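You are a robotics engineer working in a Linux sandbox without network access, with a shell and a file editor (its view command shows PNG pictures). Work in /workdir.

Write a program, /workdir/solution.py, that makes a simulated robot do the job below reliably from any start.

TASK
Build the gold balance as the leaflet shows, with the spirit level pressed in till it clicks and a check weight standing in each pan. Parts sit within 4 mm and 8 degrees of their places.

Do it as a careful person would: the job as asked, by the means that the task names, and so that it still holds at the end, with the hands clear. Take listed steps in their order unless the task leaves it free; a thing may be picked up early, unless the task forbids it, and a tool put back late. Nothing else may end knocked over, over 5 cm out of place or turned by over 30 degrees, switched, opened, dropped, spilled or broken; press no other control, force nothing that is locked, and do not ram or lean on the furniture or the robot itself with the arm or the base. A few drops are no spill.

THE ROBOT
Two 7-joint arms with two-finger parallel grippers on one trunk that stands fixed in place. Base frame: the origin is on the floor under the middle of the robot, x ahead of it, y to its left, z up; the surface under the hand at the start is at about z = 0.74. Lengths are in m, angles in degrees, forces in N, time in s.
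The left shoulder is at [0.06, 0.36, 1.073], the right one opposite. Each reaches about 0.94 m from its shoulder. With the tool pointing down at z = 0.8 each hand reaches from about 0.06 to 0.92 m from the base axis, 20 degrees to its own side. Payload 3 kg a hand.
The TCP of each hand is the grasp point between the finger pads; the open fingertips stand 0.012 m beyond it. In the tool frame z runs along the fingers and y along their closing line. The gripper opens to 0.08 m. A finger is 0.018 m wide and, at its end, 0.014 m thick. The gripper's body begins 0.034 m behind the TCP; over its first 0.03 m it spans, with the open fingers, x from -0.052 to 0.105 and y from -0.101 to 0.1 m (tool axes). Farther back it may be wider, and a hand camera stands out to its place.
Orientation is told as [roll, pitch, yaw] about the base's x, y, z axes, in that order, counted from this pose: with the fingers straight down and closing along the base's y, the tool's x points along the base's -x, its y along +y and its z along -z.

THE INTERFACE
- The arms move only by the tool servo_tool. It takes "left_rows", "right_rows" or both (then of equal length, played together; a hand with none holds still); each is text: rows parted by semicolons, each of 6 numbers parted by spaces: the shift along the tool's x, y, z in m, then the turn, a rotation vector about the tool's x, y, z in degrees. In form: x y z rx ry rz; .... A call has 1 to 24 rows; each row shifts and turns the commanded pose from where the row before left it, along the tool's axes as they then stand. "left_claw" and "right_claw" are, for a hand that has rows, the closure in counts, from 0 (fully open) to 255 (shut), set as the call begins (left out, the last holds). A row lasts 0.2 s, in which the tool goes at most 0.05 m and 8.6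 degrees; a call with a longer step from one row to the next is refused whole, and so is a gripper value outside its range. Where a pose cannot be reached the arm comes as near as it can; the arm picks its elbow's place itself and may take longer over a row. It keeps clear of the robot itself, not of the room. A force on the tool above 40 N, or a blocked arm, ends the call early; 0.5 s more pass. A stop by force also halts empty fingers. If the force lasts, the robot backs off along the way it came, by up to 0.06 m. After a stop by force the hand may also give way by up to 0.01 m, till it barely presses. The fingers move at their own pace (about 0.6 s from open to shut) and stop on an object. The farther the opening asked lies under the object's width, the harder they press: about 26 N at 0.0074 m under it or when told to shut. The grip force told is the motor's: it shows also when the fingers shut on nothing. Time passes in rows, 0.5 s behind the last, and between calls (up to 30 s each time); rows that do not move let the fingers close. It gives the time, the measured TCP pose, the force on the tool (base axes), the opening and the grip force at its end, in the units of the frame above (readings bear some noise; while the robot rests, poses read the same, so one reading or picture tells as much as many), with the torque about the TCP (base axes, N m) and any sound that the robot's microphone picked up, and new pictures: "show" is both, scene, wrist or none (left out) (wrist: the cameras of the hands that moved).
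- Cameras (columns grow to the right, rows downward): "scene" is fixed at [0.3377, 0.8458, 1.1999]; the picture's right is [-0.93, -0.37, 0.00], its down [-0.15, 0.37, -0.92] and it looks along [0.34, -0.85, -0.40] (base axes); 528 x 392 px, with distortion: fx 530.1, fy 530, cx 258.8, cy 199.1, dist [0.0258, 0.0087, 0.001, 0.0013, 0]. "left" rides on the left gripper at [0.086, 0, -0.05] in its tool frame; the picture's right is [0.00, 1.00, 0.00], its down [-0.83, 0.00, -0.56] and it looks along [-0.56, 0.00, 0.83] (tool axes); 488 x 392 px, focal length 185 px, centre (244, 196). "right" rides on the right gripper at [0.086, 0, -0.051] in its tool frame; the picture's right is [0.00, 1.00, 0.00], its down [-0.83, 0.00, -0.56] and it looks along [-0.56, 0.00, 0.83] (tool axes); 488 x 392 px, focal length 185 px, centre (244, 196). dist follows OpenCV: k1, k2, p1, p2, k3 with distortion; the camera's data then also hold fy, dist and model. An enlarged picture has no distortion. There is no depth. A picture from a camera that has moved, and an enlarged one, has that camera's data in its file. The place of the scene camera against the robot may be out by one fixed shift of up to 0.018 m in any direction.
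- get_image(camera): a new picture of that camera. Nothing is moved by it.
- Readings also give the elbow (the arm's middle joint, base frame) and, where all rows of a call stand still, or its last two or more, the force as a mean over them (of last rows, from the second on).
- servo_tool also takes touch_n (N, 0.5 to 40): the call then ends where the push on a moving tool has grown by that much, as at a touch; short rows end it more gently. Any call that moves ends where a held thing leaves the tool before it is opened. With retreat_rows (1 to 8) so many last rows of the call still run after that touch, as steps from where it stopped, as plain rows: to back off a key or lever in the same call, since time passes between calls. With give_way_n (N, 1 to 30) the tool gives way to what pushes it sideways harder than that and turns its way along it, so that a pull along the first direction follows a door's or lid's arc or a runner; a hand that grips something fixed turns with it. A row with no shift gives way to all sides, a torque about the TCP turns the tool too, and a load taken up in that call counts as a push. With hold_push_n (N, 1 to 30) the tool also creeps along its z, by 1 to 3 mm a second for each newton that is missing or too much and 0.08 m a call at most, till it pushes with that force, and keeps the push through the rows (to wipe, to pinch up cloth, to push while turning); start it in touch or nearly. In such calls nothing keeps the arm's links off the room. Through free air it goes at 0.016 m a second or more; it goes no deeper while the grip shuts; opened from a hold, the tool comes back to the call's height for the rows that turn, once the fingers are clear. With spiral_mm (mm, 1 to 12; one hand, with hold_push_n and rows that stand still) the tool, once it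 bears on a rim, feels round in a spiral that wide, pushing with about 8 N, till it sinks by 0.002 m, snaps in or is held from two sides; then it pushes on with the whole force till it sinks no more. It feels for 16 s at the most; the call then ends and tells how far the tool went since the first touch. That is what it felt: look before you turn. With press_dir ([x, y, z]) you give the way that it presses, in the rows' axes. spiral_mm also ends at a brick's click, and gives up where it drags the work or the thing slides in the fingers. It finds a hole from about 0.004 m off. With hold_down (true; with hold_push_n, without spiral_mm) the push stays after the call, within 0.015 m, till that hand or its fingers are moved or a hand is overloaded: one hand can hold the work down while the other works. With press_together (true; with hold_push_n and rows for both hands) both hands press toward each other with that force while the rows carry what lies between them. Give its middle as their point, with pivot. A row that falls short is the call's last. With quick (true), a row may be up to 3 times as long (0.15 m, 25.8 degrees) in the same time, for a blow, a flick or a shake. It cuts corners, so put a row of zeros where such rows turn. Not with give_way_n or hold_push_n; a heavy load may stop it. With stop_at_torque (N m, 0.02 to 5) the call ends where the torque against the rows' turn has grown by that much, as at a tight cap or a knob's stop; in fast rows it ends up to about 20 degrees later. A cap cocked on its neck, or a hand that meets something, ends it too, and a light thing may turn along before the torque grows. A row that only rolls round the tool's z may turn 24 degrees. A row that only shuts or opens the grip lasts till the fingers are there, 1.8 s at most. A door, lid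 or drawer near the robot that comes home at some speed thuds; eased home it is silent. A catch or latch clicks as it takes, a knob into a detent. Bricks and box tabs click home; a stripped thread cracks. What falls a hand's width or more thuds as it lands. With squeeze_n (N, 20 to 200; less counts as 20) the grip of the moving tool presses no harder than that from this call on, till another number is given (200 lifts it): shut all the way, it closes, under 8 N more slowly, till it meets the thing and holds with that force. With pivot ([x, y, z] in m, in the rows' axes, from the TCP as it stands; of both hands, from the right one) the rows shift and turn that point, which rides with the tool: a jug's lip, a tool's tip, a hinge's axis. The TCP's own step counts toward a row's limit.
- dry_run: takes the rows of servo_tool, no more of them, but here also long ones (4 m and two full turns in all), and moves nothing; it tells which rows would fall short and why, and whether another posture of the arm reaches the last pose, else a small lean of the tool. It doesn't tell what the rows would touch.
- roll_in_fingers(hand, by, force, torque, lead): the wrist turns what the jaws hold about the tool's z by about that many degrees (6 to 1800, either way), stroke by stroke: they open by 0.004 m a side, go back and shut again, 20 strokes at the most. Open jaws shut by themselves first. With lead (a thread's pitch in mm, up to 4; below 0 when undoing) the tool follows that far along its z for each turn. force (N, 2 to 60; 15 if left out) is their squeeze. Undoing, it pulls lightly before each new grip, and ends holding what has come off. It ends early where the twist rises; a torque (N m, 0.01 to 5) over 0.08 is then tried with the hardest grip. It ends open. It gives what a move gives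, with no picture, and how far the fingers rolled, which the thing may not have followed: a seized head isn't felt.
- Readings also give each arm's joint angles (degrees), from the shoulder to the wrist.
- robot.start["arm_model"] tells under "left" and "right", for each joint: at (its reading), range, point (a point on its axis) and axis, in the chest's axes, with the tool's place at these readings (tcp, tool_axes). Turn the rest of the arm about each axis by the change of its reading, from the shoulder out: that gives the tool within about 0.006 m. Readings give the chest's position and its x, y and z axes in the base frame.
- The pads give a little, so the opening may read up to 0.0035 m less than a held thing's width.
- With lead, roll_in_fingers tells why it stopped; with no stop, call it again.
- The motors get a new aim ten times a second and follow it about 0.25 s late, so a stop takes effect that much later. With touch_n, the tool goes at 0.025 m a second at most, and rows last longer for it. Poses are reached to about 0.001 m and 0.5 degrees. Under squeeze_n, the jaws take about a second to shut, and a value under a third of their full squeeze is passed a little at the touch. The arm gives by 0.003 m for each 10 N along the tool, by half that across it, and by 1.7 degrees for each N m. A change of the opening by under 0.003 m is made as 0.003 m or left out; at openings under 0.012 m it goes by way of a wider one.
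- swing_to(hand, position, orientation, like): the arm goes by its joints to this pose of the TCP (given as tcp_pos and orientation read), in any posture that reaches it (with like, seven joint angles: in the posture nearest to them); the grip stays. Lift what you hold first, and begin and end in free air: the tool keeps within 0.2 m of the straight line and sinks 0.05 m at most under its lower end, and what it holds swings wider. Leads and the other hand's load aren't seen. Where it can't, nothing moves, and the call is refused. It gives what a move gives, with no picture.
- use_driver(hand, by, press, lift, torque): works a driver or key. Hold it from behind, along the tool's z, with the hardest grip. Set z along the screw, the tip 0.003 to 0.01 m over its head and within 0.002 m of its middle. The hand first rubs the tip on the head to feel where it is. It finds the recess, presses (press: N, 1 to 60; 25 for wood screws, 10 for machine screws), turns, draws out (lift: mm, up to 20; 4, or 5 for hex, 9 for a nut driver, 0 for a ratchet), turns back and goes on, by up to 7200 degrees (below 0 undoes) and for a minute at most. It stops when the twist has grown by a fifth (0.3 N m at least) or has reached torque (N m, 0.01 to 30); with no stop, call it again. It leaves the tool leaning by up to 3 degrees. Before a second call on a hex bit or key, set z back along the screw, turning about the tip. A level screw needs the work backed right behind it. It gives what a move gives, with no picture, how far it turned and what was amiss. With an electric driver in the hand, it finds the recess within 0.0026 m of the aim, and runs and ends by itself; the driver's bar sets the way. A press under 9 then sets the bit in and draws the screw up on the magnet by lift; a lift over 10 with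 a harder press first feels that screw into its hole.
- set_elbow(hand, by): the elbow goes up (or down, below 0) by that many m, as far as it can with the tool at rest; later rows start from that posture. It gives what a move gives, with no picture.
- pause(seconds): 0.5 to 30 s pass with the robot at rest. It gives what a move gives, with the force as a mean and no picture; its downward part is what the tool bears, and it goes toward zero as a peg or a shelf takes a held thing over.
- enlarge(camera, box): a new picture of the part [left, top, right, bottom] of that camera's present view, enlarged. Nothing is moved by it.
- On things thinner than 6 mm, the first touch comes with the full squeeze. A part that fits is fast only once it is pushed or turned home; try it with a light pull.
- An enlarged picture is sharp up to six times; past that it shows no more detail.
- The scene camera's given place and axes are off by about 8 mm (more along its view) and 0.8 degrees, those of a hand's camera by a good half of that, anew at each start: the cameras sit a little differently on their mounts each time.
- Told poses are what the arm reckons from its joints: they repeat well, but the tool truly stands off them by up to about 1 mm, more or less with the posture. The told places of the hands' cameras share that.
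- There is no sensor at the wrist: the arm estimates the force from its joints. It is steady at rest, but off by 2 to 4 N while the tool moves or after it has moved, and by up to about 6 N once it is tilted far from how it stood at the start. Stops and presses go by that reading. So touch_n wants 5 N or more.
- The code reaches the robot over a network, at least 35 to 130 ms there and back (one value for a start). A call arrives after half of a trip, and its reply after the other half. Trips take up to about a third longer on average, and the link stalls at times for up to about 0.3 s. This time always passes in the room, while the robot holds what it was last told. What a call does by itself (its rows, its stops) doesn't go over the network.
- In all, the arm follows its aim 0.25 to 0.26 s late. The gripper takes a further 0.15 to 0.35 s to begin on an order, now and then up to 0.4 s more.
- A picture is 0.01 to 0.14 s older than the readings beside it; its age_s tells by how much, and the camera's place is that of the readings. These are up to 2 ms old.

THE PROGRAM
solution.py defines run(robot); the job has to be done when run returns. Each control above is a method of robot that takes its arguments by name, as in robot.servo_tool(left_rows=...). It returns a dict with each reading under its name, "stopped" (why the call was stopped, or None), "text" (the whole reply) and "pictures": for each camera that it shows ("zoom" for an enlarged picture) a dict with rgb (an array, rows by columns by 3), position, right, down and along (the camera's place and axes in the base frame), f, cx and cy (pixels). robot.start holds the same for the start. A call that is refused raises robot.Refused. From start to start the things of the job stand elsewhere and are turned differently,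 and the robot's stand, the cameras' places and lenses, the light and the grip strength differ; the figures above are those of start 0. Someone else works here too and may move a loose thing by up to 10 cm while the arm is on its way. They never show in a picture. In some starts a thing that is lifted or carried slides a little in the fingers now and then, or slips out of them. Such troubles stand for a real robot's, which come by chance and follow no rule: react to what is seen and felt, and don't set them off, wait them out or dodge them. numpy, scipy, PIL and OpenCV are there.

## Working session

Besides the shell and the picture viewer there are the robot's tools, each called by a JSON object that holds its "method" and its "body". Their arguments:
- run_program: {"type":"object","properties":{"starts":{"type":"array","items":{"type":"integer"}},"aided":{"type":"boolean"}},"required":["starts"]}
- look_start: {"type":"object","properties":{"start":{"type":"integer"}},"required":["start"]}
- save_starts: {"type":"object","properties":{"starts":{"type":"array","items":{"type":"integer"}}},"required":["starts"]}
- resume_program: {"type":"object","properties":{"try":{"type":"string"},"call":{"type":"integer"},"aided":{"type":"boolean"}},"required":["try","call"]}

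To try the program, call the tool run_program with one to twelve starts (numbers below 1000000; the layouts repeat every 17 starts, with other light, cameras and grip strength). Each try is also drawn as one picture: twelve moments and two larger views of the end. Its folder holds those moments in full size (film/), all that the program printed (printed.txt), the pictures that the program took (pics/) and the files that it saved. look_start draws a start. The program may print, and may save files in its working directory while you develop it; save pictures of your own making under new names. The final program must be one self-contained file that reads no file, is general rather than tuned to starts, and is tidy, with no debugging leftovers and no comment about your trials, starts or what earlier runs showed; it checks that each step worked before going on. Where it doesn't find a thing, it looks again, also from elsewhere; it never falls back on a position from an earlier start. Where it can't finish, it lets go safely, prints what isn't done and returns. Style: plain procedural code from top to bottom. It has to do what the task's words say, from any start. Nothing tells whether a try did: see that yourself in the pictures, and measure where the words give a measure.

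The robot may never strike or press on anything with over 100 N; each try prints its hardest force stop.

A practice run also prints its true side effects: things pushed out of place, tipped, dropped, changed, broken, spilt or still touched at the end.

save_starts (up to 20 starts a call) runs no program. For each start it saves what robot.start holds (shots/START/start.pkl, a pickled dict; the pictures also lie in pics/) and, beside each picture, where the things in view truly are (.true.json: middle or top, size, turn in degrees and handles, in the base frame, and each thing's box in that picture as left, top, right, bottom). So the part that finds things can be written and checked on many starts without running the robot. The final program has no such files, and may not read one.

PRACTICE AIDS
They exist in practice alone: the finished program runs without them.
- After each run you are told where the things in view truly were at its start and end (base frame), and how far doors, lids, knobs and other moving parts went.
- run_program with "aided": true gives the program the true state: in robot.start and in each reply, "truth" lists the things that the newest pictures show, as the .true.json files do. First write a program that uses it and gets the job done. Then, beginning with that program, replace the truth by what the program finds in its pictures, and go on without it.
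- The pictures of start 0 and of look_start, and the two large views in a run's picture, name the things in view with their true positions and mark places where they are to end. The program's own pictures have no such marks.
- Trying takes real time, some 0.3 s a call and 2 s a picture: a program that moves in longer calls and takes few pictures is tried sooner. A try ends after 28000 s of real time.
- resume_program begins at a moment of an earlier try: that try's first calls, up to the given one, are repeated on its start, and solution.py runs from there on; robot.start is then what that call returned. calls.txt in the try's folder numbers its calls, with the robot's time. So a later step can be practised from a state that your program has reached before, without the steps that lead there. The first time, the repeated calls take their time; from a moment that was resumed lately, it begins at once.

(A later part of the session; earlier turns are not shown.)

```bash
cd /workdir; cat src/50_move.py src/70_work.py
```

```text
# ---------------------------------------------------------------- where a hand can be

def things(but=None):
    """All that stands on the table, as (kind, pose), but for one part."""
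    parts = [part for part in LOOSE + list(SEATED.values()) if part is not but]
    return list(FIXTURES.items()) + [(part['kind'], part['pose']) for part in parts]


def seat_pose(name):
    """Where a step's part belongs, going by where the part under it is or will be."""
    parent, place = SEATS[name][1:3]
    under = FIXTURES['base'] if parent == 'base' else SEATED[parent]['pose'] if parent in SEATED else seat_pose(parent)
    return pose(apply(under, np.array(place) * MM), FIXTURES['base'][:3, :3])


def skyline(load=None):
    """The heights to keep above on the way: any part that is still loose might stand anywhere."""
    kinds = [SEATS[name][0] for name in SEATS if name not in SEATED]
    tallest = max((SHAPES[kind]['size'][2] for kind in kinds), default=0)
    return np.maximum(widened(height_map(things(load)), 14), table_height() + tallest + 7 * MM)


def tool_pose(hand):
    angles = Rotation.from_euler('xyz', READINGS[hand + '_orientation'], degrees=True)
    return pose(READINGS[hand + '_tcp_pos'] + ARM_FIX[hand], angles.as_matrix()) @ DOWN


def bearing(hand, positions):
    """The direction in which positions lie from the shoulder, in degrees."""
    ahead, left, _ = np.moveaxis(positions - SHOULDER[hand], -1, 0)
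    return np.degrees(np.arctan2(left, ahead))


def attitudes(hand, tools):
    """How tools lean from straight down (rotation vectors) and are twisted from the arm's bearing, in degrees."""
    pointing = tools[:, :3, 2]
    leans = unit(np.cross(-UP, pointing)) * np.degrees(np.arccos(np.clip(-pointing[:, 2:], -1, 1)))
    closing = Rotation.from_rotvec(-leans, degrees=True).apply(tools[:, :3, 1])
    twists = np.degrees(np.arctan2(-closing[:, 0], closing[:, 1])) - bearing(hand, tools[:, :3, 3])
    return leans, (twists + 135) % 360 - 135


def stances(hand, positions, leans, twists):
    """Tool poses from their positions and attitudes."""
    yaws = Rotation.from_rotvec(np.outer(twists + bearing(hand, positions), UP), degrees=True)
    tools = np.tile(np.eye(4), (len(positions), 1, 1))
    tools[:, :3, :3] = (Rotation.from_rotvec(leans, degrees=True) * yaws).as_matrix() @ DOWN[:3, :3]
    tools[:, :3, 3] = positions
    return tools


def strain(hand, tools):
    """What it costs the arm to take the poses: infinite beyond its reach or its wrist's range."""
    pointing = tools[:, :3, 2]
    flange = tools[:, :3, 3] - 0.207 * pointing - SHOULDER[hand]
    along = (flange * pointing).sum(1)
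    spare = 0.719 - np.hypot(along, norm(flange - along[:, None] * pointing, axis=1) - 0.088)
    leans, twists = attitudes(hand, tools)
    cost = (norm(leans, axis=1) / 30) ** 2 + 2 * ramp(spare, 0.05, 0.004) ** 2
    cost += 0.3 * abs(twists) / 90 + 2 * ramp(abs(twists - 45), 120, 155)
    return np.where((spare > 0.004) & (abs(twists - 45) < 155) & (norm(leans, axis=1) < 55), cost, np.inf)


def widened(heights, mm):
    return cv2.dilate(heights, cv2.getStructuringElement(cv2.MORPH_ELLIPSE, (2 * mm + 1, 2 * mm + 1)))


def finger_poses(opening):
    return [side @ pose((0, opening / 2, 0)) for side in (UPRIGHT, turn('z', 180))]


def finger_skin(opening):
    return np.vstack([apply(finger, SHAPES['finger']['skin']) for finger in finger_poses(opening)])


def sunk_by(tools, points, heights):
    """For each tool pose, how far the deepest of the points that ride with it lies under the height map."""
    depths = []
    for some in np.array_split(tools.astype(np.float32), len(tools) // 500 + 1):
        cloud = apply_each(some, points.astype(np.float32))
        depths.append((heights[cells_of(cloud)] - cloud[..., 2]).max(1))
    return np.concatenate(depths)


def raised(tools, heights):
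    lifted = tools.copy()
    lifted[..., 2, 3] += heights
    return lifted


# ---------------------------------------------------------------- moving

def between(hand, start, end, step=0.04, degrees=7.5):
    """Poses on the straight way to the end, twisting the way that the wrist's range allows."""
    positions = np.array([start[:3, 3], end[:3, 3]])
    leans, twists = attitudes(hand, np.array([start, end]))
    ends = np.c_[positions, leans, twists + bearing(hand, positions)]
    change = ends[1] - ends[0]
    count = int(max(norm(change[:3]) / step, (norm(change[3:6]) + abs(change[6])) / degrees)) + 1
    values = np.linspace(ends[0], ends[1], count + 1)[1:]
    return list(stances(hand, values[:, :3], values[:, 3:6], values[:, 6] - bearing(hand, values[:, :3])))


def rows_along(poses):
    steps = [inv(start) @ end for start, end in zip(poses, poses[1:])]
    return ';'.join(' '.join(f'{value:.6f}' for value in [*step[:3, 3], *np.degrees(rotation_vector(step))]) for step in steps)


def move(robot, routes, settle=0, opening=None, **options):
    """Takes each hand along its route, a list of poses, then rests for some rows. Gives why it stopped, or None."""
    paths = {hand: [AIM[hand]] for hand in routes}
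    for hand, route in routes.items():
        for goal in route:
            paths[hand] += between(hand, paths[hand][-1], goal)
        if opening is not None:
            options[hand + '_claw'] = int(np.clip(round(255 * (1 - opening / 0.08)), 0, 255))
    length = max(map(len, paths.values())) + settle
    for first in range(0, length - 1, 24):
        rows = {hand + '_rows': rows_along((path + path[-1:] * length)[:length][first:first + 25]) for hand, path in paths.items()}
        READINGS.update(robot.servo_tool(**rows, **options))
        dev_call(rows, options)  #dev
        if READINGS['stopped']:
            break
    for hand, path in paths.items():
        miss = six_of(inv(path[-1]) @ tool_pose(hand))
        astray = READINGS['stopped'] or 'hold_push_n' in options or norm(miss[:3]) > 4 * MM or norm(miss[3:]) > 0.03
        AIM[hand] = path[-1] @ nudge(miss * (1 if astray else 0.25 if settle else 0))
    return READINGS['stopped']


def in_reach(robot, hand, route):
    """Whether the arm can go from where it is through these poses."""
    path = [AIM[hand]]
    for goal in route:
        path += between(hand, path[-1], goal, 0.3, 60)
    try:
        return 'fall short' not in robot.dry_run(**{hand + '_rows': rows_along(path[:25])})['text']
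    except robot.Refused:
        return False


def route_to(hand, start, goal, load=None, hold=None):
    """A way up, across and down, no higher than the hand and its load need to clear all that stands on the table."""
    points = np.r_[SHAPES['hand']['skin'], finger_skin(READINGS[hand + '_grip_width'])]
    if load is not None:
        points = np.r_[points, apply(hold, SHAPES[load['kind']]['skin'])]
    tools = np.array([start] + between(hand, start, goal, 0.01, 4))
    height = (tools[:, 2, 3] + sunk_by(tools, points, skyline(load))).max() + 16 * MM
    return [raised(tool, max(0, height - tool[2, 3])) for tool in (start, goal)] + [goal]


def parking_pose(hand):
    return stances(hand, np.array([[0.42, 0.42 * SIDE[hand], table_height() + 0.29]]), np.zeros((1, 3)), np.zeros(1))[0]


def travel(robot, hand, goal, load=None, hold=None, settle=3, opening=None):
    """Takes a hand to a pose, with the other hand out of the way. Gives whether it got there."""
    other = HANDS[1 - HANDS.index(hand)]
    if norm(AIM[other][:3, 3] - parking_pose(other)[:3, 3]) > 0.02:
        move(robot, {other: route_to(other, AIM[other], parking_pose(other))})
    stopped = move(robot, {hand: route_to(hand, AIM[hand], goal, load, hold)}, settle, opening)
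    return not stopped and norm(tool_pose(hand)[:3, 3] - goal[:3, 3]) < 5 * MM


# ---------------------------------------------------------------- looking

def enlarged(robot, hand, centre, half):
    """A view of the part of the hand camera's picture about a pixel, half being half its width."""
    size = np.array(LENS[hand]['rgb'].shape[1::-1])
    half = np.clip(half, size[0] / 12 + 1, size[0] / 2) * size / size[0]
    centre = np.clip(centre, half, size - half)
    reply = robot.enlarge(camera=hand, box=[int(round(edge)) for edge in (*(centre - half), *(centre + half))])
    fingers = [('finger', tool_pose(hand) @ finger) for finger in finger_poses(READINGS[hand + '_grip_width'])]
    return dev_view(make_view(hand, reply['pictures']['zoom']) | {'own hand': fingers}, reply)  #dev
    return make_view(hand, reply['pictures']['zoom']) | {'own hand': fingers}


def view_of(robot, hand, point, span):
    """A view from where the hand is, that shows about that far to each side of a point."""
    camera = tool_pose(hand) @ LENS[hand]['mount'] @ MOUNT_FIX[hand]
    return enlarged(robot, hand, project(LENS[hand], point, camera), LENS[hand]['f'] * span / apply(inv(camera), point)[2])


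def viewpoint(hand, point, twist, heights, lean=0, roll=0):
    """A free pose with about that attitude from which the hand looks at a point, and its cost."""
    choices = np.array(list(itertools.product((0, 8, 16, 24, 32), (-40, -20, 0, 20, 40))))
    ahead = unit((point - SHOULDER[hand]) * [1, 1, 0])
    leans = (lean + choices[:, :1]) * np.cross(ahead, UP) + roll * ahead
    tools = stances(hand, np.tile(point, (len(choices), 1)), leans, twist + choices[:, 1]) @ pose((0, 0, -85 * MM))
    lifts = np.maximum(sunk_by(tools, np.r_[SHAPES['hand']['skin'], finger_skin(0.08)], heights) + 16 * MM, 0)
    tools = raised(tools, lifts)
    costs = strain(hand, tools) + lifts / 0.04 + (choices[:, 1] / 25) ** 2
    return tools[costs.argmin()], costs.min()


def look_at(robot, kind, where, twists, hand=None):
    """Close views of a part from several sides, by the hand that has the best view unless one is named."""
    point, heights = apply(where, SHAPES[kind]['middle']), skyline()
    stands = {hand: [viewpoint(hand, point, twist, heights) for twist in twists] for hand in HANDS}
    hand = hand or min(HANDS, key=lambda hand: sum(min(cost, 99) for _, cost in stands[hand]) - SIDE[hand] * point[1])
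    if attitudes(hand, AIM[hand][None])[1][0] > np.mean(twists):
        stands[hand].reverse()
    views = []
    for tool, cost in stands[hand]:
        if np.isfinite(cost):
            travel(robot, hand, tool, opening=0.08)
            views.append(view_of(robot, hand, point, max(48 * MM, 0.55 * max(SHAPES[kind]['size']) + 20 * MM)))
    return views


def park(robot, holding=None):
    """Takes both hands up and to their sides, and opens them unless one is holding a part."""
    for hand in HANDS:
        route = [raised(AIM[hand], 0.08)] if hand == holding else []
        route += route_to(hand, ([AIM[hand]] + route)[-1], parking_pose(hand))
        move(robot, {hand: route[:-1]})
    move(robot, {hand: [parking_pose(hand)] for hand in HANDS}, opening=None if holding else 0.08)


def survey(robot, number, holding=None):
    """Wide views of the whole table, by both hands at once; each number looks from other places."""
    park(robot, holding)
    aside = 0.035 * np.array([np.sin(2.4 * number), np.sin(1.7 * number)])
    views = []
    for row, (ahead, lean) in enumerate([(0.5, 0), (0.645, 0), (0.79, 10)]):
        for step in range(4)[::-1 if row % 2 else 1]:
            spots = dict(left=0.47 - 0.135 * step, right=-0.065 - 0.135 * step)
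            move(robot, {hand: [pose((ahead - abs(aside[0]), y + aside[1] * (abs(y) < 0.4), table_height() + 0.26)) @ turn('y', -lean) @ DOWN]
                         for hand, y in spots.items()}, settle=3)
            views += [enlarged(robot, hand, LENS[hand]['centre'] * [1, 0.6], 122) for hand in HANDS]
    return views


# ---------------------------------------------------------------- finding the job

def calibrate(robot, hand, wide_views):
    """Finds how the hand's camera sits, from views of the marble. Gives where that hand sees the base, or None."""
    base = FIXTURES['base']
    point = apply(base, np.array([-10, 45 * SIDE[hand], 0]) * MM)
    over_parts = np.full(MAP_SIZE, table_height() + 0.1, np.float32)
    views = [view for view in wide_views if view['hand'] == hand and in_picture(view, project(view, point))]
    for extra in (0, 12):
        for twist, lean, roll in [(-70, 12, 0), (-75, 0, 0), (0, 0, -16), (0, 22, 0), (0, 0, 16), (85, 0, 0), (0, 0, 0)]:
            tool, cost = viewpoint(hand, point, twist + extra, over_parts, lean, roll)
            if np.isfinite(cost) and travel(robot, hand, tool, settle=4):
                views.insert(0, view_of(robot, hand, point, 75 * MM))
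        height, misfit = solve_mount(views, base)
        guess = raised(base, height - base[2, 3])
        seen, quality = fit('base', guess, views, slack=(8, 8, 0.05, 0.01, 0.01, 2), reaches=(8, 4, 2, 1, 0.6))
        dev_note('calib', hand, height, misfit, quality, MOUNT_FIX[hand], seen, len(views))  #dev
        if misfit < 0.4 * MM and quality > 0.25:
            return seen
    return None


def follow_board(views):
    """If the views show that the board has been moved, notes it for all that is on it. Gives the move."""
    old, board = FIXTURES['board'], find_board(views)
    if board is None or norm((board - old)[:2, 3]) + 0.3 * abs(board - old)[0, 1] < 12 * MM:
        return np.eye(4)
    guess = raised(board, old[2, 3] - board[2, 3])
    shift = fit('base', guess, views, slack=(8, 8, 0.05, 0.01, 0.01, 2), reaches=(8, 4, 2, 1))[0] @ inv(FIXTURES['base'])
    FIXTURES.update(base=shift @ FIXTURES['base'], board=shift @ old)
    for part in LOOSE + list(SEATED.values()):
        if (abs(apply(inv(old), part['pose'][:3, 3]) - SHAPES['board']['middle']) < SHAPES['board']['size'] / 2)[:2].all():
            part['pose'] = shift @ part['pose']
    dev_note('BOARD MOVED', shift)  #dev
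    return shift


def find_job(robot):
    """Finds the board and the base, and calibrates both cameras there. Gives wide views of the table, or None."""
    for hand in HANDS:
        AIM[hand] = tool_pose(hand)
        LENS[hand] = make_view(hand, robot.start['pictures'][hand])
        LENS[hand]['mount'] = inv(AIM[hand]) @ LENS[hand]['told']
    for number in range(3):
        views = survey(robot, number)
        board = find_board(views)
        if board is not None:
            break
    else:
        return None
    FIXTURES.update(base=board, board=board)
    left, right = (calibrate(robot, hand, views) for hand in HANDS)
    if left is None or right is None:
        return None
    FIXTURES['base'] = left @ nudge(six_of(inv(left) @ right) / 2)
    for hand, seen in zip(HANDS, (left, right)):
        ARM_FIX[hand] = FIXTURES['base'][:3, 3] - seen[:3, 3]
        AIM[hand] = shifted(AIM[hand], ARM_FIX[hand])
    FIXTURES['board'] = fit('board', FIXTURES['base'], views, slack=(1, 1, 0.01, 0.01, 0.01, 0.3))[0]
    return views


def middle_of(part):
    return apply(part['pose'], SHAPES[part['kind']]['middle'])


def forget(part):
    LOOSE[:] = [other for other in LOOSE if other is not part]


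def locate(robot, part):
    """Looks at a loose part closely and notes what and where it is, or forgets it if it isn't there."""
    guess = part['kind'], part['pose']
    views = look_at(robot, *guess, (-60, 0, 60), part.get('hand'))
    kind, where, merit = *guess, 0
    if views and 'hand' in part:
        kind, where, merit = best_fit([guess], views, close_maps(views, middle_of(part)), things(part))
    if views and merit < 0.52:
        kind, where, merit = identify(next(group for group in LOOK_ALIKES if kind in group), guess, views, things(part))
    dev_located(guess, kind, where, merit, views)  #dev
    part.update(kind=kind, pose=tidied(kind, where))
    twins = [other for other in LOOSE if other is not part and norm(middle_of(other) - middle_of(part)) < 6 * MM]
    for gone in [part] if merit < 0.42 else twins:
        forget(gone)
    return merit >= 0.42


def missing_kinds():
    wanted = collections.Counter(SEATS[name][0] for name in SEATS if name not in SEATED)
    return list((wanted - collections.Counter(part['kind'] for part in LOOSE)).elements())


def take_stock(robot, views=None):
    """Searches the table, from other places each time, till all loose parts are known; in these views first."""
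    ruled_out = []
    for attempt in range(6):
        if attempt == 3:
            doubted = [kind for group in LOOK_ALIKES for kind in group if set(group) & set(missing_kinds())]
            LOOSE[:] = [part for part in LOOSE if part['kind'] not in doubted]
            ruled_out = ruled_out[1:]
        if not missing_kinds():
            return
        if attempt or views is None:
            views = survey(robot, attempt + 1)
            follow_board(views)
        maps = [search_maps(view) for view in views]
        FIXTURES['leaflet'] = find_leaflet(maps)[0]
        for kind, where in things():
            if kind not in ('base', 'board'):
                explain_away(maps, kind, where)
        found = find_parts(missing_kinds(), maps, height_map(FIXTURES.items()), WORK_AREA, ruled_out)
        dev_found(found)  #dev
        parts = [dict(kind=kind, pose=where) for kind, where, _ in found]
        LOOSE.extend(parts)
        for part in sorted(parts, key=lambda part: middle_of(part)[1]):
            place = middle_of(part)
            if not locate(robot, part):
                ruled_out.append(place)


# ---------------------------------------------------------------- handling a part

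def holds(hand, width):
    return max(width - 5 * MM, -1 * MM) < READINGS[hand + '_grip_width'] < width + 2 * MM


def let_go(robot, hand, width, rise):
    move(robot, {hand: []}, settle=2, opening=opening_for(width))
    move(robot, {hand: [raised(AIM[hand], rise)]})


def pick_up(robot, plan):
    """Takes the part in the planned grip. Gives its pose in the tool's frame, or None if it wasn't got."""
    hand, part, width, tool = plan['hand'], plan['part'], plan['width'], plan['pick']
    kind, planned = part['kind'], part['pose']
    rise = sunk_by(tool[None], finger_skin(width), widened(height_map([(kind, planned)]), 10))[0] + 20 * MM
    if not travel(robot, hand, raised(tool, rise), opening=opening_for(width)):
        MISSED.append(tool)
        return None
    view = view_of(robot, hand, middle_of(part), max(40 * MM, 0.5 * max(SHAPES[kind]['size']) + 15 * MM))
    where, quality = fit(kind, planned, [view], things(part), (0.7, 0.7, 0.2, 0.5, 0.5, 0.5), reaches=(1.5, 1, 0.6))
    dev_note('pregrasp@%d' % view['n'], kind, quality, (where - planned)[:3, 3] / MM)  #dev
    if quality < (0.3 if part.get('checked') else 0.45):
        part['checked'] = True
        return None
    part['pose'], tool = where, where @ inv(planned) @ tool
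    move(robot, {hand: [tool]}, settle=2, touch_n=8)
    if tool_pose(hand)[2, 3] < tool[2, 3] + 2.5 * MM:
        move(robot, {hand: []}, settle=2, opening=0)
        miss = six_of(inv(tool_pose(hand)) @ tool)
        dev_note('grasped', READINGS[hand + '_grip_width'] / MM, width / MM, miss[:3] / MM)  #dev
        if holds(hand, width):
            return nudge(miss * [1, 0, 1, 0, 1, 0]) @ inv(plan['grip'])
    MISSED.append(tool)
    let_go(robot, hand, width, rise)
    return None


def seen_in_hand(kind, view, tool, hold):
    """The held part's pose in the tool's frame as the view shows it, and how well it shows."""
    where, quality = fit(kind, tool @ hold, [view], (), (0.7, 0.3, 0.5, 0.5, 1.5, 0.5), tool, (1.5, 1, 0.6))
    slid, better = fit(kind, tool @ hold, [view], (), (4, 0.3, 6, 0.5, 12, 0.5), tool, (6, 4, 2.5, 1.5, 1, 0.6))
    dev_hand(kind, tool, hold, where, quality, slid, better)  #dev
    return (inv(tool) @ slid, better) if better > quality + 0.13 else (inv(tool) @ where, quality)


def seen_shift(part, parent, view, held):
    """How far the view shows the thing that the part goes on from where it was thought to be; None if not at all."""
    kind, where = ('base', FIXTURES['base']) if parent == 'base' else (SEATED[parent]['kind'], SEATED[parent]['pose'])
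    cover = [(other, place) for other, place in things(part) if place is not where] + [(part['kind'], held)]
    slack = (1, 1, 0.05, 0.05, 0.05, 0.2) if kind != 'beam' else (0.7, 0.7, 0.1, 2, 0.1, 0.5)
    seen, quality = fit(kind, where, [view], cover, slack, reaches=(2, 1.2, 0.7))
    dev_note('parent', kind, quality, (seen - where)[:3, 3] / MM)  #dev
    return seen @ inv(where) if quality > 0.35 else None


def lower_into(robot, hand, tool, depth, short):
    """Lowers the held part till it sits, feeling for the hole if it bears on the rim. Gives whether it went in."""
    above, limit = raised(tool, depth + 3 * MM), tool[2, 3] + short + min(4 * MM, 0.6 * depth)
    move(robot, {hand: [above]}, settle=2, touch_n=8)
    lag = np.clip((AIM[hand] - tool_pose(hand))[:3, 3], -1 * MM, 1 * MM) * [1, 1, 0]
    way = [shifted(raised(tool, height), lag) for height in (depth + 1.5 * MM, short or -4 * MM)]
    move(robot, {hand: way}, settle=1, touch_n=6)
    dev_note('lowered', (tool_pose(hand) - tool)[:3, 3] / MM, READINGS[hand + '_ft_force'])  #dev
    if depth and tool_pose(hand)[2, 3] > limit:
        move(robot, {hand: []}, settle=2, hold_push_n=9, spiral_mm=4, press_dir=(-AIM[hand][2, :3]).tolist())
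        dev_note('SPIRAL', (tool_pose(hand) - tool)[:3, 3] / MM, READINGS[hand + '_ft_force'])  #dev
    return not depth or tool_pose(hand)[2, 3] < limit


def put_down(robot, plan, hold):
    """Carries the held part to the plan's goal and lets go of it there. Gives whether it got there in the hand."""
    hand, part, goal, depth = plan['hand'], plan['part'], plan['goal'], plan['depth']
    kind = part['kind']
    for attempt in range(4):
        travel(robot, hand, raised(goal @ inv(hold), depth + 14 * MM), part, hold)
        if not holds(hand, plan['width']):
            dev_note('DROPPED', READINGS[hand + '_grip_width'] / MM)  #dev
            return False
        tool = tool_pose(hand)
        middle = apply(tool @ hold, SHAPES[kind]['middle'])
        view = view_of(robot, hand, middle - 15 * MM * UP, max(45 * MM, 0.5 * max(SHAPES[kind]['size']) + 25 * MM))
        hold, quality = seen_in_hand(kind, view, tool, hold)
        shift = seen_shift(part, plan['onto'], view, tool @ hold) if plan['onto'] else np.eye(4)
        if shift is None and not attempt:
            goal = follow_board(survey(robot, 1, hand)) @ goal
            continue
        seen = goal if shift is None else pose(apply(shift, goal[:3, 3]), goal[:3, :3])
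        if lower_into(robot, hand, seen @ inv(hold), depth, plan['short']):
            break
    part.update(pose=raised(tool_pose(hand) @ hold, -plan['short']), hand=hand, checked=False)
    let_go(robot, hand, plan['width'], 20 * MM)
    return True


def carry_out(robot, plan):
    """Moves a part as planned, then looks where it is."""
    dev_plan(plan['part'], plan)  #dev
    hold = pick_up(robot, plan)
    if hold is None or put_down(robot, plan, hold):
        locate(robot, plan['part'])
    else:
        forget(plan['part'])


def press_home(robot, part):
    """Presses the level down with the shut fingertips till it clicks. Gives whether it did."""
    top = apply(part['pose'], SHAPES['level']['size'] * UP)
    hand, heights = max(HANDS, key=lambda hand: SIDE[hand] * top[1]), widened(height_map(things(part)), 12)
    twists = np.arange(-90, 91, 15)
    tools = stances(hand, np.tile(top + 12.3 * MM * UP, (len(twists), 1)), np.zeros((len(twists), 3)), twists)
    tool = tools[np.argmin(strain(hand, tools) + 20 * ramp(sunk_by(tools, SHAPES['hand']['skin'], heights), -0.015, 0.01))]
    travel(robot, hand, raised(tool, 10 * MM), settle=4, opening=0)
    for force in (20, 27):
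        move(robot, {hand: [raised(tool, -25 * MM)]}, touch_n=force)
        clicked = 'snap' in READINGS['text'] or 'click' in READINGS['text']
        move(robot, {hand: [raised(tool, 4 * MM)]})
        if clicked:
            break
    move(robot, {hand: [raised(tool, 30 * MM)]})
    return clicked


# ---------------------------------------------------------------- the steps

def sits(part, name):
    """Whether a part is in its place."""
    seat, shape = seat_pose(name), SHAPES[part['kind']]
    turned = min(np.degrees(norm(rotation_vector(inv(seat) @ part['pose'] @ spin))) for spin in spins_of(part['kind']))
    if shape['round']:
        turned = degrees_between(part['pose'][:3, 2], UP)
    gap = middle_of(part) - apply(seat, shape['middle'])
    if norm(gap) < 0.03: dev_note('off seat', name, gap / MM, turned)  #dev
    return norm(gap[:2]) < 3.2 * MM and abs(gap[2]) < 2.8 * MM and turned < 6.5


def settled(part, name):
    """Notes a part as seated, with its axes the way of its seat's."""
    part['pose'] = max(part['pose'] @ spins_of(part['kind']), key=lambda where: where[:3, 1] @ seat_pose(name)[:3, 1])
    forget(part)
    SEATED[name] = part


def set_in(robot, name):
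    """Does one step: finds its part, brings it to its seat and sees that it sits. Gives whether it does."""
    kind = SEATS[name][0]
    clicked, tries, stuck = kind != 'level', 0, 0
    for _ in range(16):
        take_stock(robot)
        parts = [part for part in LOOSE if part['kind'] == kind]
        parts.sort(key=lambda part: norm(middle_of(part) - seat_pose(name)[:3, 3]))
        if not parts or stuck == 3:
            break
        if sits(parts[0], name):
            if clicked:
                settled(parts[0], name)
                return True
            clicked = press_home(robot, parts[0])
            locate(robot, parts[0])
            continue
        plans = (next_move(robot, part, name, direct=tries != 3) for part in parts)
        plan = next(filter(None, plans), None) or room_making_move(robot, parts[0], name)
        tries = (tries + 1) % 4 if tries == 3 or plan and plan['onto'] else tries
        if plan:
            carry_out(robot, plan)
        else:
            dev_plan(parts[0], None)  #dev
            stuck += 1
            locate(robot, parts[0])
    return False


def gather_early(robot):
    """Fetches those parts to the front that the growing balance would hem in."""
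    for part in list(LOOSE):
        for _ in range(3):
            if not any(other is part for other in LOOSE) or not gets_hemmed_in(part):
                break
            name = seat_of(part['kind'])
            plan = next_move(robot, part, name, False, [(FIXTURES['base'][:3, 3], 0.13)])
            if plan := plan or room_making_move(robot, part, name):
                carry_out(robot, plan)


def run(robot):
    READINGS.update(robot.start)
    views = find_job(robot)
    if views:
        take_stock(robot, views)
        gather_early(robot)
        for name in SEATS:
            dev_note('STEP', name, READINGS['t'])  #dev
            if not set_in(robot, name):
                break
    park(robot)
    undone = [name for name in SEATS if name not in SEATED]
    print('Not set in: ' + ', '.join(undone) + '.' if undone else 'The balance is built.')
```

```bash
cd /workdir; ls runs | grep 011; for s in 0 2 5 10 12; do ls runs/011_start$s 2>/dev/null | head; done; cat src/60_plan.py; cat dev/hooks.py
```

```text
011_start0
011_start1
011_start10
011_start12
011_start14
011_start15
011_start16
011_start2
011_start3
011_start5
011_start6
011_start7
pics
printed.txt
solution.py
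pics
printed.txt
solution.py
pics
printed.txt
solution.py
pics
printed.txt
solution.py
pics
printed.txt
solution.py
# ---------------------------------------------------------------- planning how to move a part

def spins_of(kind):
    """The turns about its axis that leave a part as it was."""
    step = 22.5 if SHAPES[kind]['round'] else 180 if kind == 'beam' else 360
    return np.array([turn('z', angle) for angle in np.arange(0, 360, step)])


def tidied(kind, where):
    """The same pose of a part, told with a collar's upper end up and a round part's x pointing downward."""
    if kind == 'collar' and where[2, 2] < 0:
        where = end_for_end(kind, where)
    return where @ turn('z', np.degrees(np.arctan2(-where[2, 1], -where[2, 0])) * SHAPES[kind]['round'])


def opening_for(width):
    return max(width + 10 * MM, 15 * MM)


def fouling(kind, grips, width):
    """How far the shut fingers would reach into the part where it is wider than at the grip."""
    depths = []
    for some in np.array_split(inv(grips).astype(np.float32), len(grips) // 300 + 1):
        x, y, z = np.moveaxis(apply_each(some, SHAPES[kind]['fine_skin']), 2, 0)
        in_way = (abs(x) < 10 * MM) & (abs(y) > width / 2 + 1 * MM) & (z > -25 * MM)
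        depths.append(np.where(in_way, 12.9 * MM - z, 0).max(1))
    return np.maximum(np.concatenate(depths), 0)


def grips_of(kind, where, closing, width, low, high):
    """Tool poses in the part's frame, with the pads on the area from low to high."""
    sides = [turn('z', spin + 90 * (closing == 'x')) for spin in np.arange(0, 360, 22.5 if SHAPES[kind]['round'] else 180)]
    if closing == 'z':
        sides = [turn('x', 90), turn('x', -90)]
    turns = np.array([side @ turn('y', angle) @ DOWN for side in sides for angle in np.arange(0, 360, 5)])
    turns = turns[(where @ turns)[:, 2, 2] < -0.57]
    inset = np.minimum(7 * MM, (high - low) / 2)
    grips = [pose(point) @ one @ pose((0, 0, -3 * MM)) for point in grid(low + inset, high - inset, 10 * MM) for one in turns]
    return np.array(grips).reshape(-1, 4, 4)


def purchase(grips, low, high):
    """How long a stretch of the area from low to high lies between the pads, and how far in from their tips."""
    x, _, z = np.moveaxis(apply_each(inv(grips), grid(low, high, 1 * MM)), 2, 0)
    inside = (abs(x) < 8.5 * MM) & (z > -5 * MM) & (z < 11.7 * MM)
    spans = [np.where(inside, along, -1).max(1) - np.where(inside, along, 1).min(1) for along in (x, z)]
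    return np.hypot(*spans) * inside.any(1), 12.3 * MM - np.where(inside, z, 1).min(1)


def drawn_back(grips, wheres, by):
    """The grips, moved between the pads so that the tool comes up by that much."""
    upward = (wheres @ grips)[:, 2, :3] * [1, 0, 1]
    steps = upward * (np.maximum(by, 0) / (upward ** 2).sum(1))[:, None]
    moved = grips.copy()
    moved[:, :3, 3] += np.einsum('nij,nj->ni', grips[:, :3, :3], steps)
    return moved


def obstacle_maps(obstacles):
    """Height maps, widened by the room that the fingers and the hand need, and would like."""
    heights = height_map(obstacles)
    return {room: widened(heights, room) for room in (0, 2, 6, 18)}


def lift_needed(tools, width, maps, own):
    """How far tools must rise for the hand to clear the maps and own, the part's map, with the fingers shut or open."""
    fingers = sunk_by(tools, np.r_[finger_skin(width), finger_skin(opening_for(width))], maps[2])
    body = sunk_by(tools, SHAPES['hand']['skin'], np.maximum(maps[6], own))
    return np.maximum(fingers + 1.5 * MM, body + 3 * MM)


def crowding(tools, width, maps):
    """What it costs to come near other things."""
    return (ramp(sunk_by(tools, finger_skin(opening_for(width)), maps[6]), -1 * MM, 5 * MM)
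            + ramp(sunk_by(tools, SHAPES['hand']['skin'], maps[18]), -12 * MM, 10 * MM))


def pickups(kind, where, maps):
    """The ways to pick a part up, in sets by hand and grip. A far part may be tipped a little by the shutting jaws."""
    sets, middle = [], SHAPES[kind]['middle']
    own = widened(height_map([(kind, where)]), 6)
    for hand, (number, (closing, *sizes)), tip in itertools.product(HANDS, enumerate(GRIPS[kind]), (0, 9)):
        width, low, high = (np.array(size) * MM for size in sizes)
        outward = (where[:3, 3] - SHOULDER[hand]) * [1, 1, 0]
        if tip and (norm(outward) < 0.76 or closing != 'z'):
            continue
        taken = where @ pose(middle) @ turn(np.cross(outward, UP) @ where[:3, :3], tip) @ pose(-middle)
        grips = grips_of(kind, taken, closing, width, low, high)
        grips = grips[np.isfinite(strain(hand, taken @ grips))] if len(grips) else grips
        if not len(grips):
            continue
        grips[:, :3, 3] -= grips[:, :3, 2] * fouling(kind, grips, width)[:, None]
        grips = drawn_back(grips, taken, lift_needed(taken @ grips, width, maps, own))
        costs = strain(hand, taken @ grips) + crowding(taken @ grips, width, maps)
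        costs += tip / 3 + 2 * number * (kind not in ('beam', 'pillar'))
        for missed in MISSED:
            costs += 2 * (abs((taken @ grips - missed) * [1, 1, 1, 20]).max((1, 2)) < 0.3)
        usable = (purchase(grips, low, high)[0] > 3.5 * MM) & np.isfinite(costs)
        if usable.any():
            sets.append(dict(hand=hand, width=width, area=(low, high), taken=taken, own=own, grips=grips[usable],
                             costs=costs[usable]))
    return sets


def plans_for(kind, sets, goal, depth, maps):
    """Ways to take a part to the goal in one of the grips, cheapest first. Into a deep hole it may slide the last bit."""
    plans, goals = [], goal @ spins_of(kind)
    own = widened(height_map([(kind, goal)]), 6)
    for way in sets:
        hand, width = way['hand'], way['width']
        grips, ends = np.repeat(way['grips'], len(goals), 0), np.tile(goals, (len(way['grips']), 1, 1))
        costs = np.repeat(way['costs'], len(goals)) + 1.5 * strain(hand, ends @ grips)
        best = np.argsort(costs)[:min(3000, np.isfinite(costs).sum())]
        if not len(best):
            continue
        grips, ends, costs = grips[best], ends[best], costs[best]
        lifts = lift_needed(ends @ grips, width, maps, own)
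        shorts = np.clip(lifts - 3 * MM, 0, 6 * MM) * (depth > 25 * MM)
        grips = drawn_back(grips, ends, lifts - shorts)
        held, inset = purchase(grips, *way['area'])
        best = np.flatnonzero(held > 3.5 * MM)[:600]
        if not len(best):
            continue
        grips, ends, costs, shorts, held, inset = (array[best] for array in (grips, ends, costs, shorts, held, inset))
        clear = lift_needed(way['taken'] @ grips, width, maps, way['own']) < 0.5 * MM
        clear &= fouling(kind, grips, width) < 0.3 * MM
        costs += crowding(raised(ends @ grips, shorts), width, maps) + shorts / (6 * MM)
        costs += 3 * ramp(held, 12 * MM, 3 * MM) ** 2 + 3 * ramp(inset, 5 * MM, 0) ** 2
        costs += norm(grips[:, :3, 3] - SHAPES[kind]['middle'], axis=1) / 0.04
        plans += [dict(hand=hand, width=width, pick=way['taken'] @ grips[i], grip=grips[i], goal=ends[i], depth=depth,
                       short=shorts[i], cost=costs[i]) for i in np.flatnonzero(clear)]
    return sorted(plans, key=lambda plan: plan['cost'])


def first_in_reach(robot, plans):
    """The cheapest plan that the arm can follow; one like a plan that it can't isn't tried."""
    refused = []
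    for plan in plans:
        pick, place = plan['pick'], plan['goal'] @ plan['grip']
        if any(hand == plan['hand'] and abs(ends - [pick, place]).max() < 0.3 for hand, ends in refused):
            continue
        if in_reach(robot, plan['hand'], [raised(pick, 0.12), pick, raised(pick, 0.12), raised(place, 0.08), place]):
            return plan
        refused.append((plan['hand'], np.array([pick, place])))
        if len(refused) == 12:
            break
    return None


def free_spots(heights, near, radius, shun):
    """Bare, level spots on the board and the marble with that much room, nearest to a point first."""
    board = FIXTURES['board']
    spots = apply(board, grid((-0.175, -0.33, 0), (0.035, 0.33, 0), 15 * MM))
    cells, room = cells_of(spots), int(radius / MM)
    spots[:, 2] = height_map(FIXTURES.items())[cells]
    free = np.maximum(widened(heights, room)[cells] - spots[:, 2], spots[:, 2] + widened(-heights, room)[cells]) < 0.5 * MM
    free &= np.minimum(abs(spots[:, 2] - board[2, 3]), abs(spots[:, 2] - board[2, 3] - BOARD_TOP * MM)) < 2 * MM
    holes = [(seat_pose(name)[:3, 3], radius + 10 * MM) for name in SEATS if SEATS[name][1] == 'base']
    for place, distance in holes + shun:
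        free &= norm((spots - place)[:, :2], axis=1) > distance
    chosen = []
    for spot in sorted(spots[free], key=lambda spot: norm(spot - near)):
        if all(norm(spot - other) > 50 * MM for other in chosen):
            chosen.append(spot)
    return chosen


def stopovers(part, seat, heights, shun):
    """Poses in which a part can be left to be gripped anew, each with its depth: upright ones and lying ones."""
    kind, board, size = part['kind'], FIXTURES['board'], SHAPES[part['kind']]['size']
    near = np.array([min(board[0, 3] - 0.14, 0.6), (seat[1, 3] + part['pose'][1, 3]) / 4, seat[2, 3]])
    upright, lying = [], []
    if kind not in ('carrier', 'pointer', 'plate'):
        spots = free_spots(heights, near, norm(size[:2]) / 2 + 5 * MM, shun)
        spots = spots[:4] + [spot for spot in spots[4:] if spot[2] > board[2, 3] - 5 * MM][:3]
        upright = [(pose(spot, board[:3, :3]), 0) for spot in spots]
    for place in in_holders(kind):
        depth = HOLDERS[kind][1] * MM
        empty = heights[cells_of(place[:3, 3])] < place[2, 3] + depth + 3 * MM
        if empty and all(norm((place[:3, 3] - spot)[:2]) > distance for spot, distance in shun):
            upright.append((place, depth))
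    rests = [rest for rest in RESTS[kind] if abs(rest[2, 2]) < 0.5][:3 if kind == 'pillar' else 1]
    spots = [spot for spot in free_spots(heights, near, max(size) / 2 + 10 * MM, shun) if spot[2] < board[2, 3] - 5 * MM]
    for spot, rest, heading in itertools.product(spots[:4], rests, (90, -90, 135, -135, 180, 45, -45)):
        yaw = heading - np.degrees(np.arctan2(rest[1, 2], rest[0, 2]))
        lying.append((set_down(kind, poses_at(kind, spot[None], [rest], [yaw]), heights)[0], 0))
    return upright, lying


def way_aside(robot, part, name, sets, maps, shun):
    """A plan that takes the part to a stopover, if may be to one from which it can get to its seat; or None."""
    kind, seat, depth = part['kind'], seat_pose(name), SEATS[name][3] * MM
    upright, lying = stopovers(part, seat, maps[0], shun)
    onward = [stop for stop in upright if plans_for(kind, pickups(kind, stop[0], maps), seat, depth, maps)]
    last_resort = []
    for stop in onward + lying:
        plans = plans_for(kind, sets, *stop, maps)
        further = pickups(kind, stop[0], maps) if plans else []
        goals = [(seat, depth)] + onward * int(stop[0][2, 2] < 0.9)
        if any(first_in_reach(robot, plans_for(kind, further, *goal, maps)) for goal in goals if further):
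            if plan := first_in_reach(robot, plans):
                return plan
        last_resort += plans[:1]
    return first_in_reach(robot, sorted(last_resort, key=lambda plan: plan['cost']))


def next_move(robot, part, name, direct=True, shun=()):
    """A plan that takes the part to its seat or else to a stopover, away from the (place, distance) to shun; or None."""
    kind, parent, _, depth = SEATS[name]
    maps = obstacle_maps(things(part))
    sets = pickups(kind, part['pose'], maps)
    if not sets:
        return None
    plan = direct and first_in_reach(robot, plans_for(kind, sets, seat_pose(name), depth * MM, maps))
    if plan:
        return plan | dict(part=part, onto=parent)
    plan = way_aside(robot, part, name, sets, maps, [(part['pose'][:3, 3], 25 * MM), *shun])
    return plan and plan | dict(part=part, onto=None)


def seat_of(kind):
    """The name of the first empty seat for a kind of part."""
    return next(name for name in SEATS if SEATS[name][0] == kind and name not in SEATED)


def room_making_move(robot, part, name):
    """A plan that takes away a loose part which keeps the hand from this one or from its seat; or None."""
    places = np.array([part['pose'][:3, 3], seat_pose(name)[:3, 3]])
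    others = [(norm((places - other['pose'][:3, 3])[:, :2], axis=1).min() - SHAPES[other['kind']]['size'].max(), index)
              for index, other in enumerate(LOOSE) if other is not part]
    for distance, index in sorted(others):
        if distance < 0.08:
            shun = [(place, 0.125) for place in places]
            if plan := next_move(robot, LOOSE[index], seat_of(LOOSE[index]['kind']), False, shun):
                return plan
    return None


def gets_hemmed_in(part):
    """Whether the parts that are set in before this one would make it much harder to pick up."""
    kind, names = part['kind'], list(SEATS)
    before = [(SEATS[name][0], seat_pose(name)) for name in names[:names.index(seat_of(kind))]]
    now, later = (min((way['costs'].min() for way in pickups(kind, part['pose'], obstacle_maps(obstacles))), default=np.inf)
                  for obstacles in (FIXTURES.items(), list(FIXTURES.items()) + before))
    return later > max(now + 1.5, 3)




# ================= development only
import pickle, time, traceback
DEV = dict(views=[], truth={}, t0=time.time(), log=[], start=None)
NAMES={'balance pillar':'pillar','gold balance beam':'beam','index plate':'plate','red pointer':'pointer','guide post':'post','trim collar':'collar','pan carrier':'carrier','brass pan':'pan','check weight':'weight','spirit level':'level','balance base':'base'}
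def _f(v):
    if isinstance(v,np.ndarray) and v.shape==(4,4): return '<%s %s>'%(_f(v[:3,3]*1000),_f(np.degrees(rotation_vector(v))))
    if isinstance(v,(np.ndarray,list,tuple)): return '['+' '.join(_f(x) for x in v)+']'
    if isinstance(v,(float,np.floating)): return ('%.4f' if abs(v)<0.1 and False else '%.2f' if abs(v)<3 else '%.1f')%v
    return str(v)
def dev_note(*a):
    DEV['log'].append(' '.join(_f(x) for x in a))
def dev_view(view, reply):
    v={k:x for k,x in view.items()}; v['rgb']=cv2.imencode('.jpg',view['rgb'],[cv2.IMWRITE_JPEG_QUALITY,97,cv2.IMWRITE_JPEG_SAMPLING_FACTOR,cv2.IMWRITE_JPEG_SAMPLING_FACTOR_444])[1]
    v['truth']=reply.get('truth'); v['tool']=tool_pose(view['hand']); v['things']=things(); v['width']=READINGS[view['hand']+'_grip_width']
    DEV['last']=reply.get('truth') or []
    view['n']=len(DEV['views']); DEV['views'].append(v); return view
def _true(kind,where):
    c=apply(where,SHAPES[kind]['middle']); T=[t for t in DEV.get('last',[]) if NAMES.get(t['name'])==kind]
    if not T: return ''
    t=min(T,key=lambda t:norm(c-t['centre'])); return 'err%s tilt %.0f/%s'%(_f((c-t['centre'])*1000),degrees_between(where[:3,2],UP),t['tilt'])
def dev_call(rows,options):
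    r=READINGS; extra=[l for l in r['text'].split('\n') if l.split(':')[0] not in KEYS and 'mean force' not in l and 'joints allow' not in l and 'stops so far' not in l]
    if r['stopped'] or extra:
        dev_note('  call',{k:v for k,v in options.items() if k!='press_dir'},'|',' / '.join(extra).replace('the force on the tool changed by as much as was asked','touch').split('; the commanded')[0].replace('stopped in row','row')[:260])
KEYS={'t','chest position','chest axes','stopped_'}|{h+'_'+k for h in HANDS for k in ['tcp_pos','orientation','ft_force','moment','grip_width','gripper_force','joint angles','elbow']}
def dev_found(found):
    dev_note('found@%d'%len(DEV['views']),' '.join('%s%.0f(%.0f,%.0f,t%.0f)'%(k[:3],s*100,*apply(p,SHAPES[k]['middle'])[:2]*1000,degrees_between(p[:3,2],UP)) for k,p,s in found))
def dev_located(guess,kind,where,merit,views):
    DEV['views'][views[-1]['n']]['located']=(guess,kind,where,merit,[v['n'] for v in views])
    dev_note('located@%d'%views[0]['n'],views[0]['hand'],guess[0],kind,merit,apply(where,SHAPES[kind]['middle'])*1000,_true(kind,where))
def dev_hand(kind,tool,hold,where,quality,slid,better):
    DEV['views'][-1]['inhand']=(kind,tool,hold,where,slid)
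    m=SHAPES[kind]['middle']
    def d(w): return _f(np.r_[(apply(inv(tool)@w,m)-apply(hold,m))*1000,np.degrees(rotation_vector(inv(tool)@w@inv(hold)))[1]])
    dev_note('inhand@%d'%(len(DEV['views'])-1),quality,d(where),'slid',better,d(slid),'prior',_true(kind,tool@hold),'fit',_true(kind,where))
def dev_plan(part,plan):
    if plan is None: return dev_note('NO PLAN',part['kind'],part['pose'])
    def a(t):
        l,w=attitudes(plan['hand'],t[None]); return 'lean%.0f tw%.0f'%(norm(l),w[0])
    dev_note('plan',plan['part']['kind'],plan['hand'],'final' if plan['onto'] else 'STOP '+_f((plan['goal'][:3,3]*1000).round().astype(int))+' t%.0f'%degrees_between(plan['goal'][:3,2],UP),plan['cost'],'w%.0f'%(plan['width']*1000),'grip',(plan['grip'][:3,3]*1000).round().astype(int),a(plan['pick']),'->',a(plan['goal']@plan['grip']),'short%.0f'%(plan['short']*1000) if plan['short'] else '')
_run=run
def run(robot):
    try: _run(robot)
    except Exception: dev_note(traceback.format_exc()); print(traceback.format_exc()[-300:])
    dev_note('END',READINGS['t'],'real',time.time()-DEV['t0'],'cpu',time.process_time())
    open('log.txt','w').write('\n'.join(DEV['log']))
    pickle.dump(dict(views=DEV['views'],fix=MOUNT_FIX,arm=ARM_FIX,fixtures=FIXTURES,seated=SEATED,loose=LOOSE,lens={h:{k:v for k,v in LENS[h].items() if k!='rgb'} for h in LENS}),open('dev.pkl','wb'))
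```

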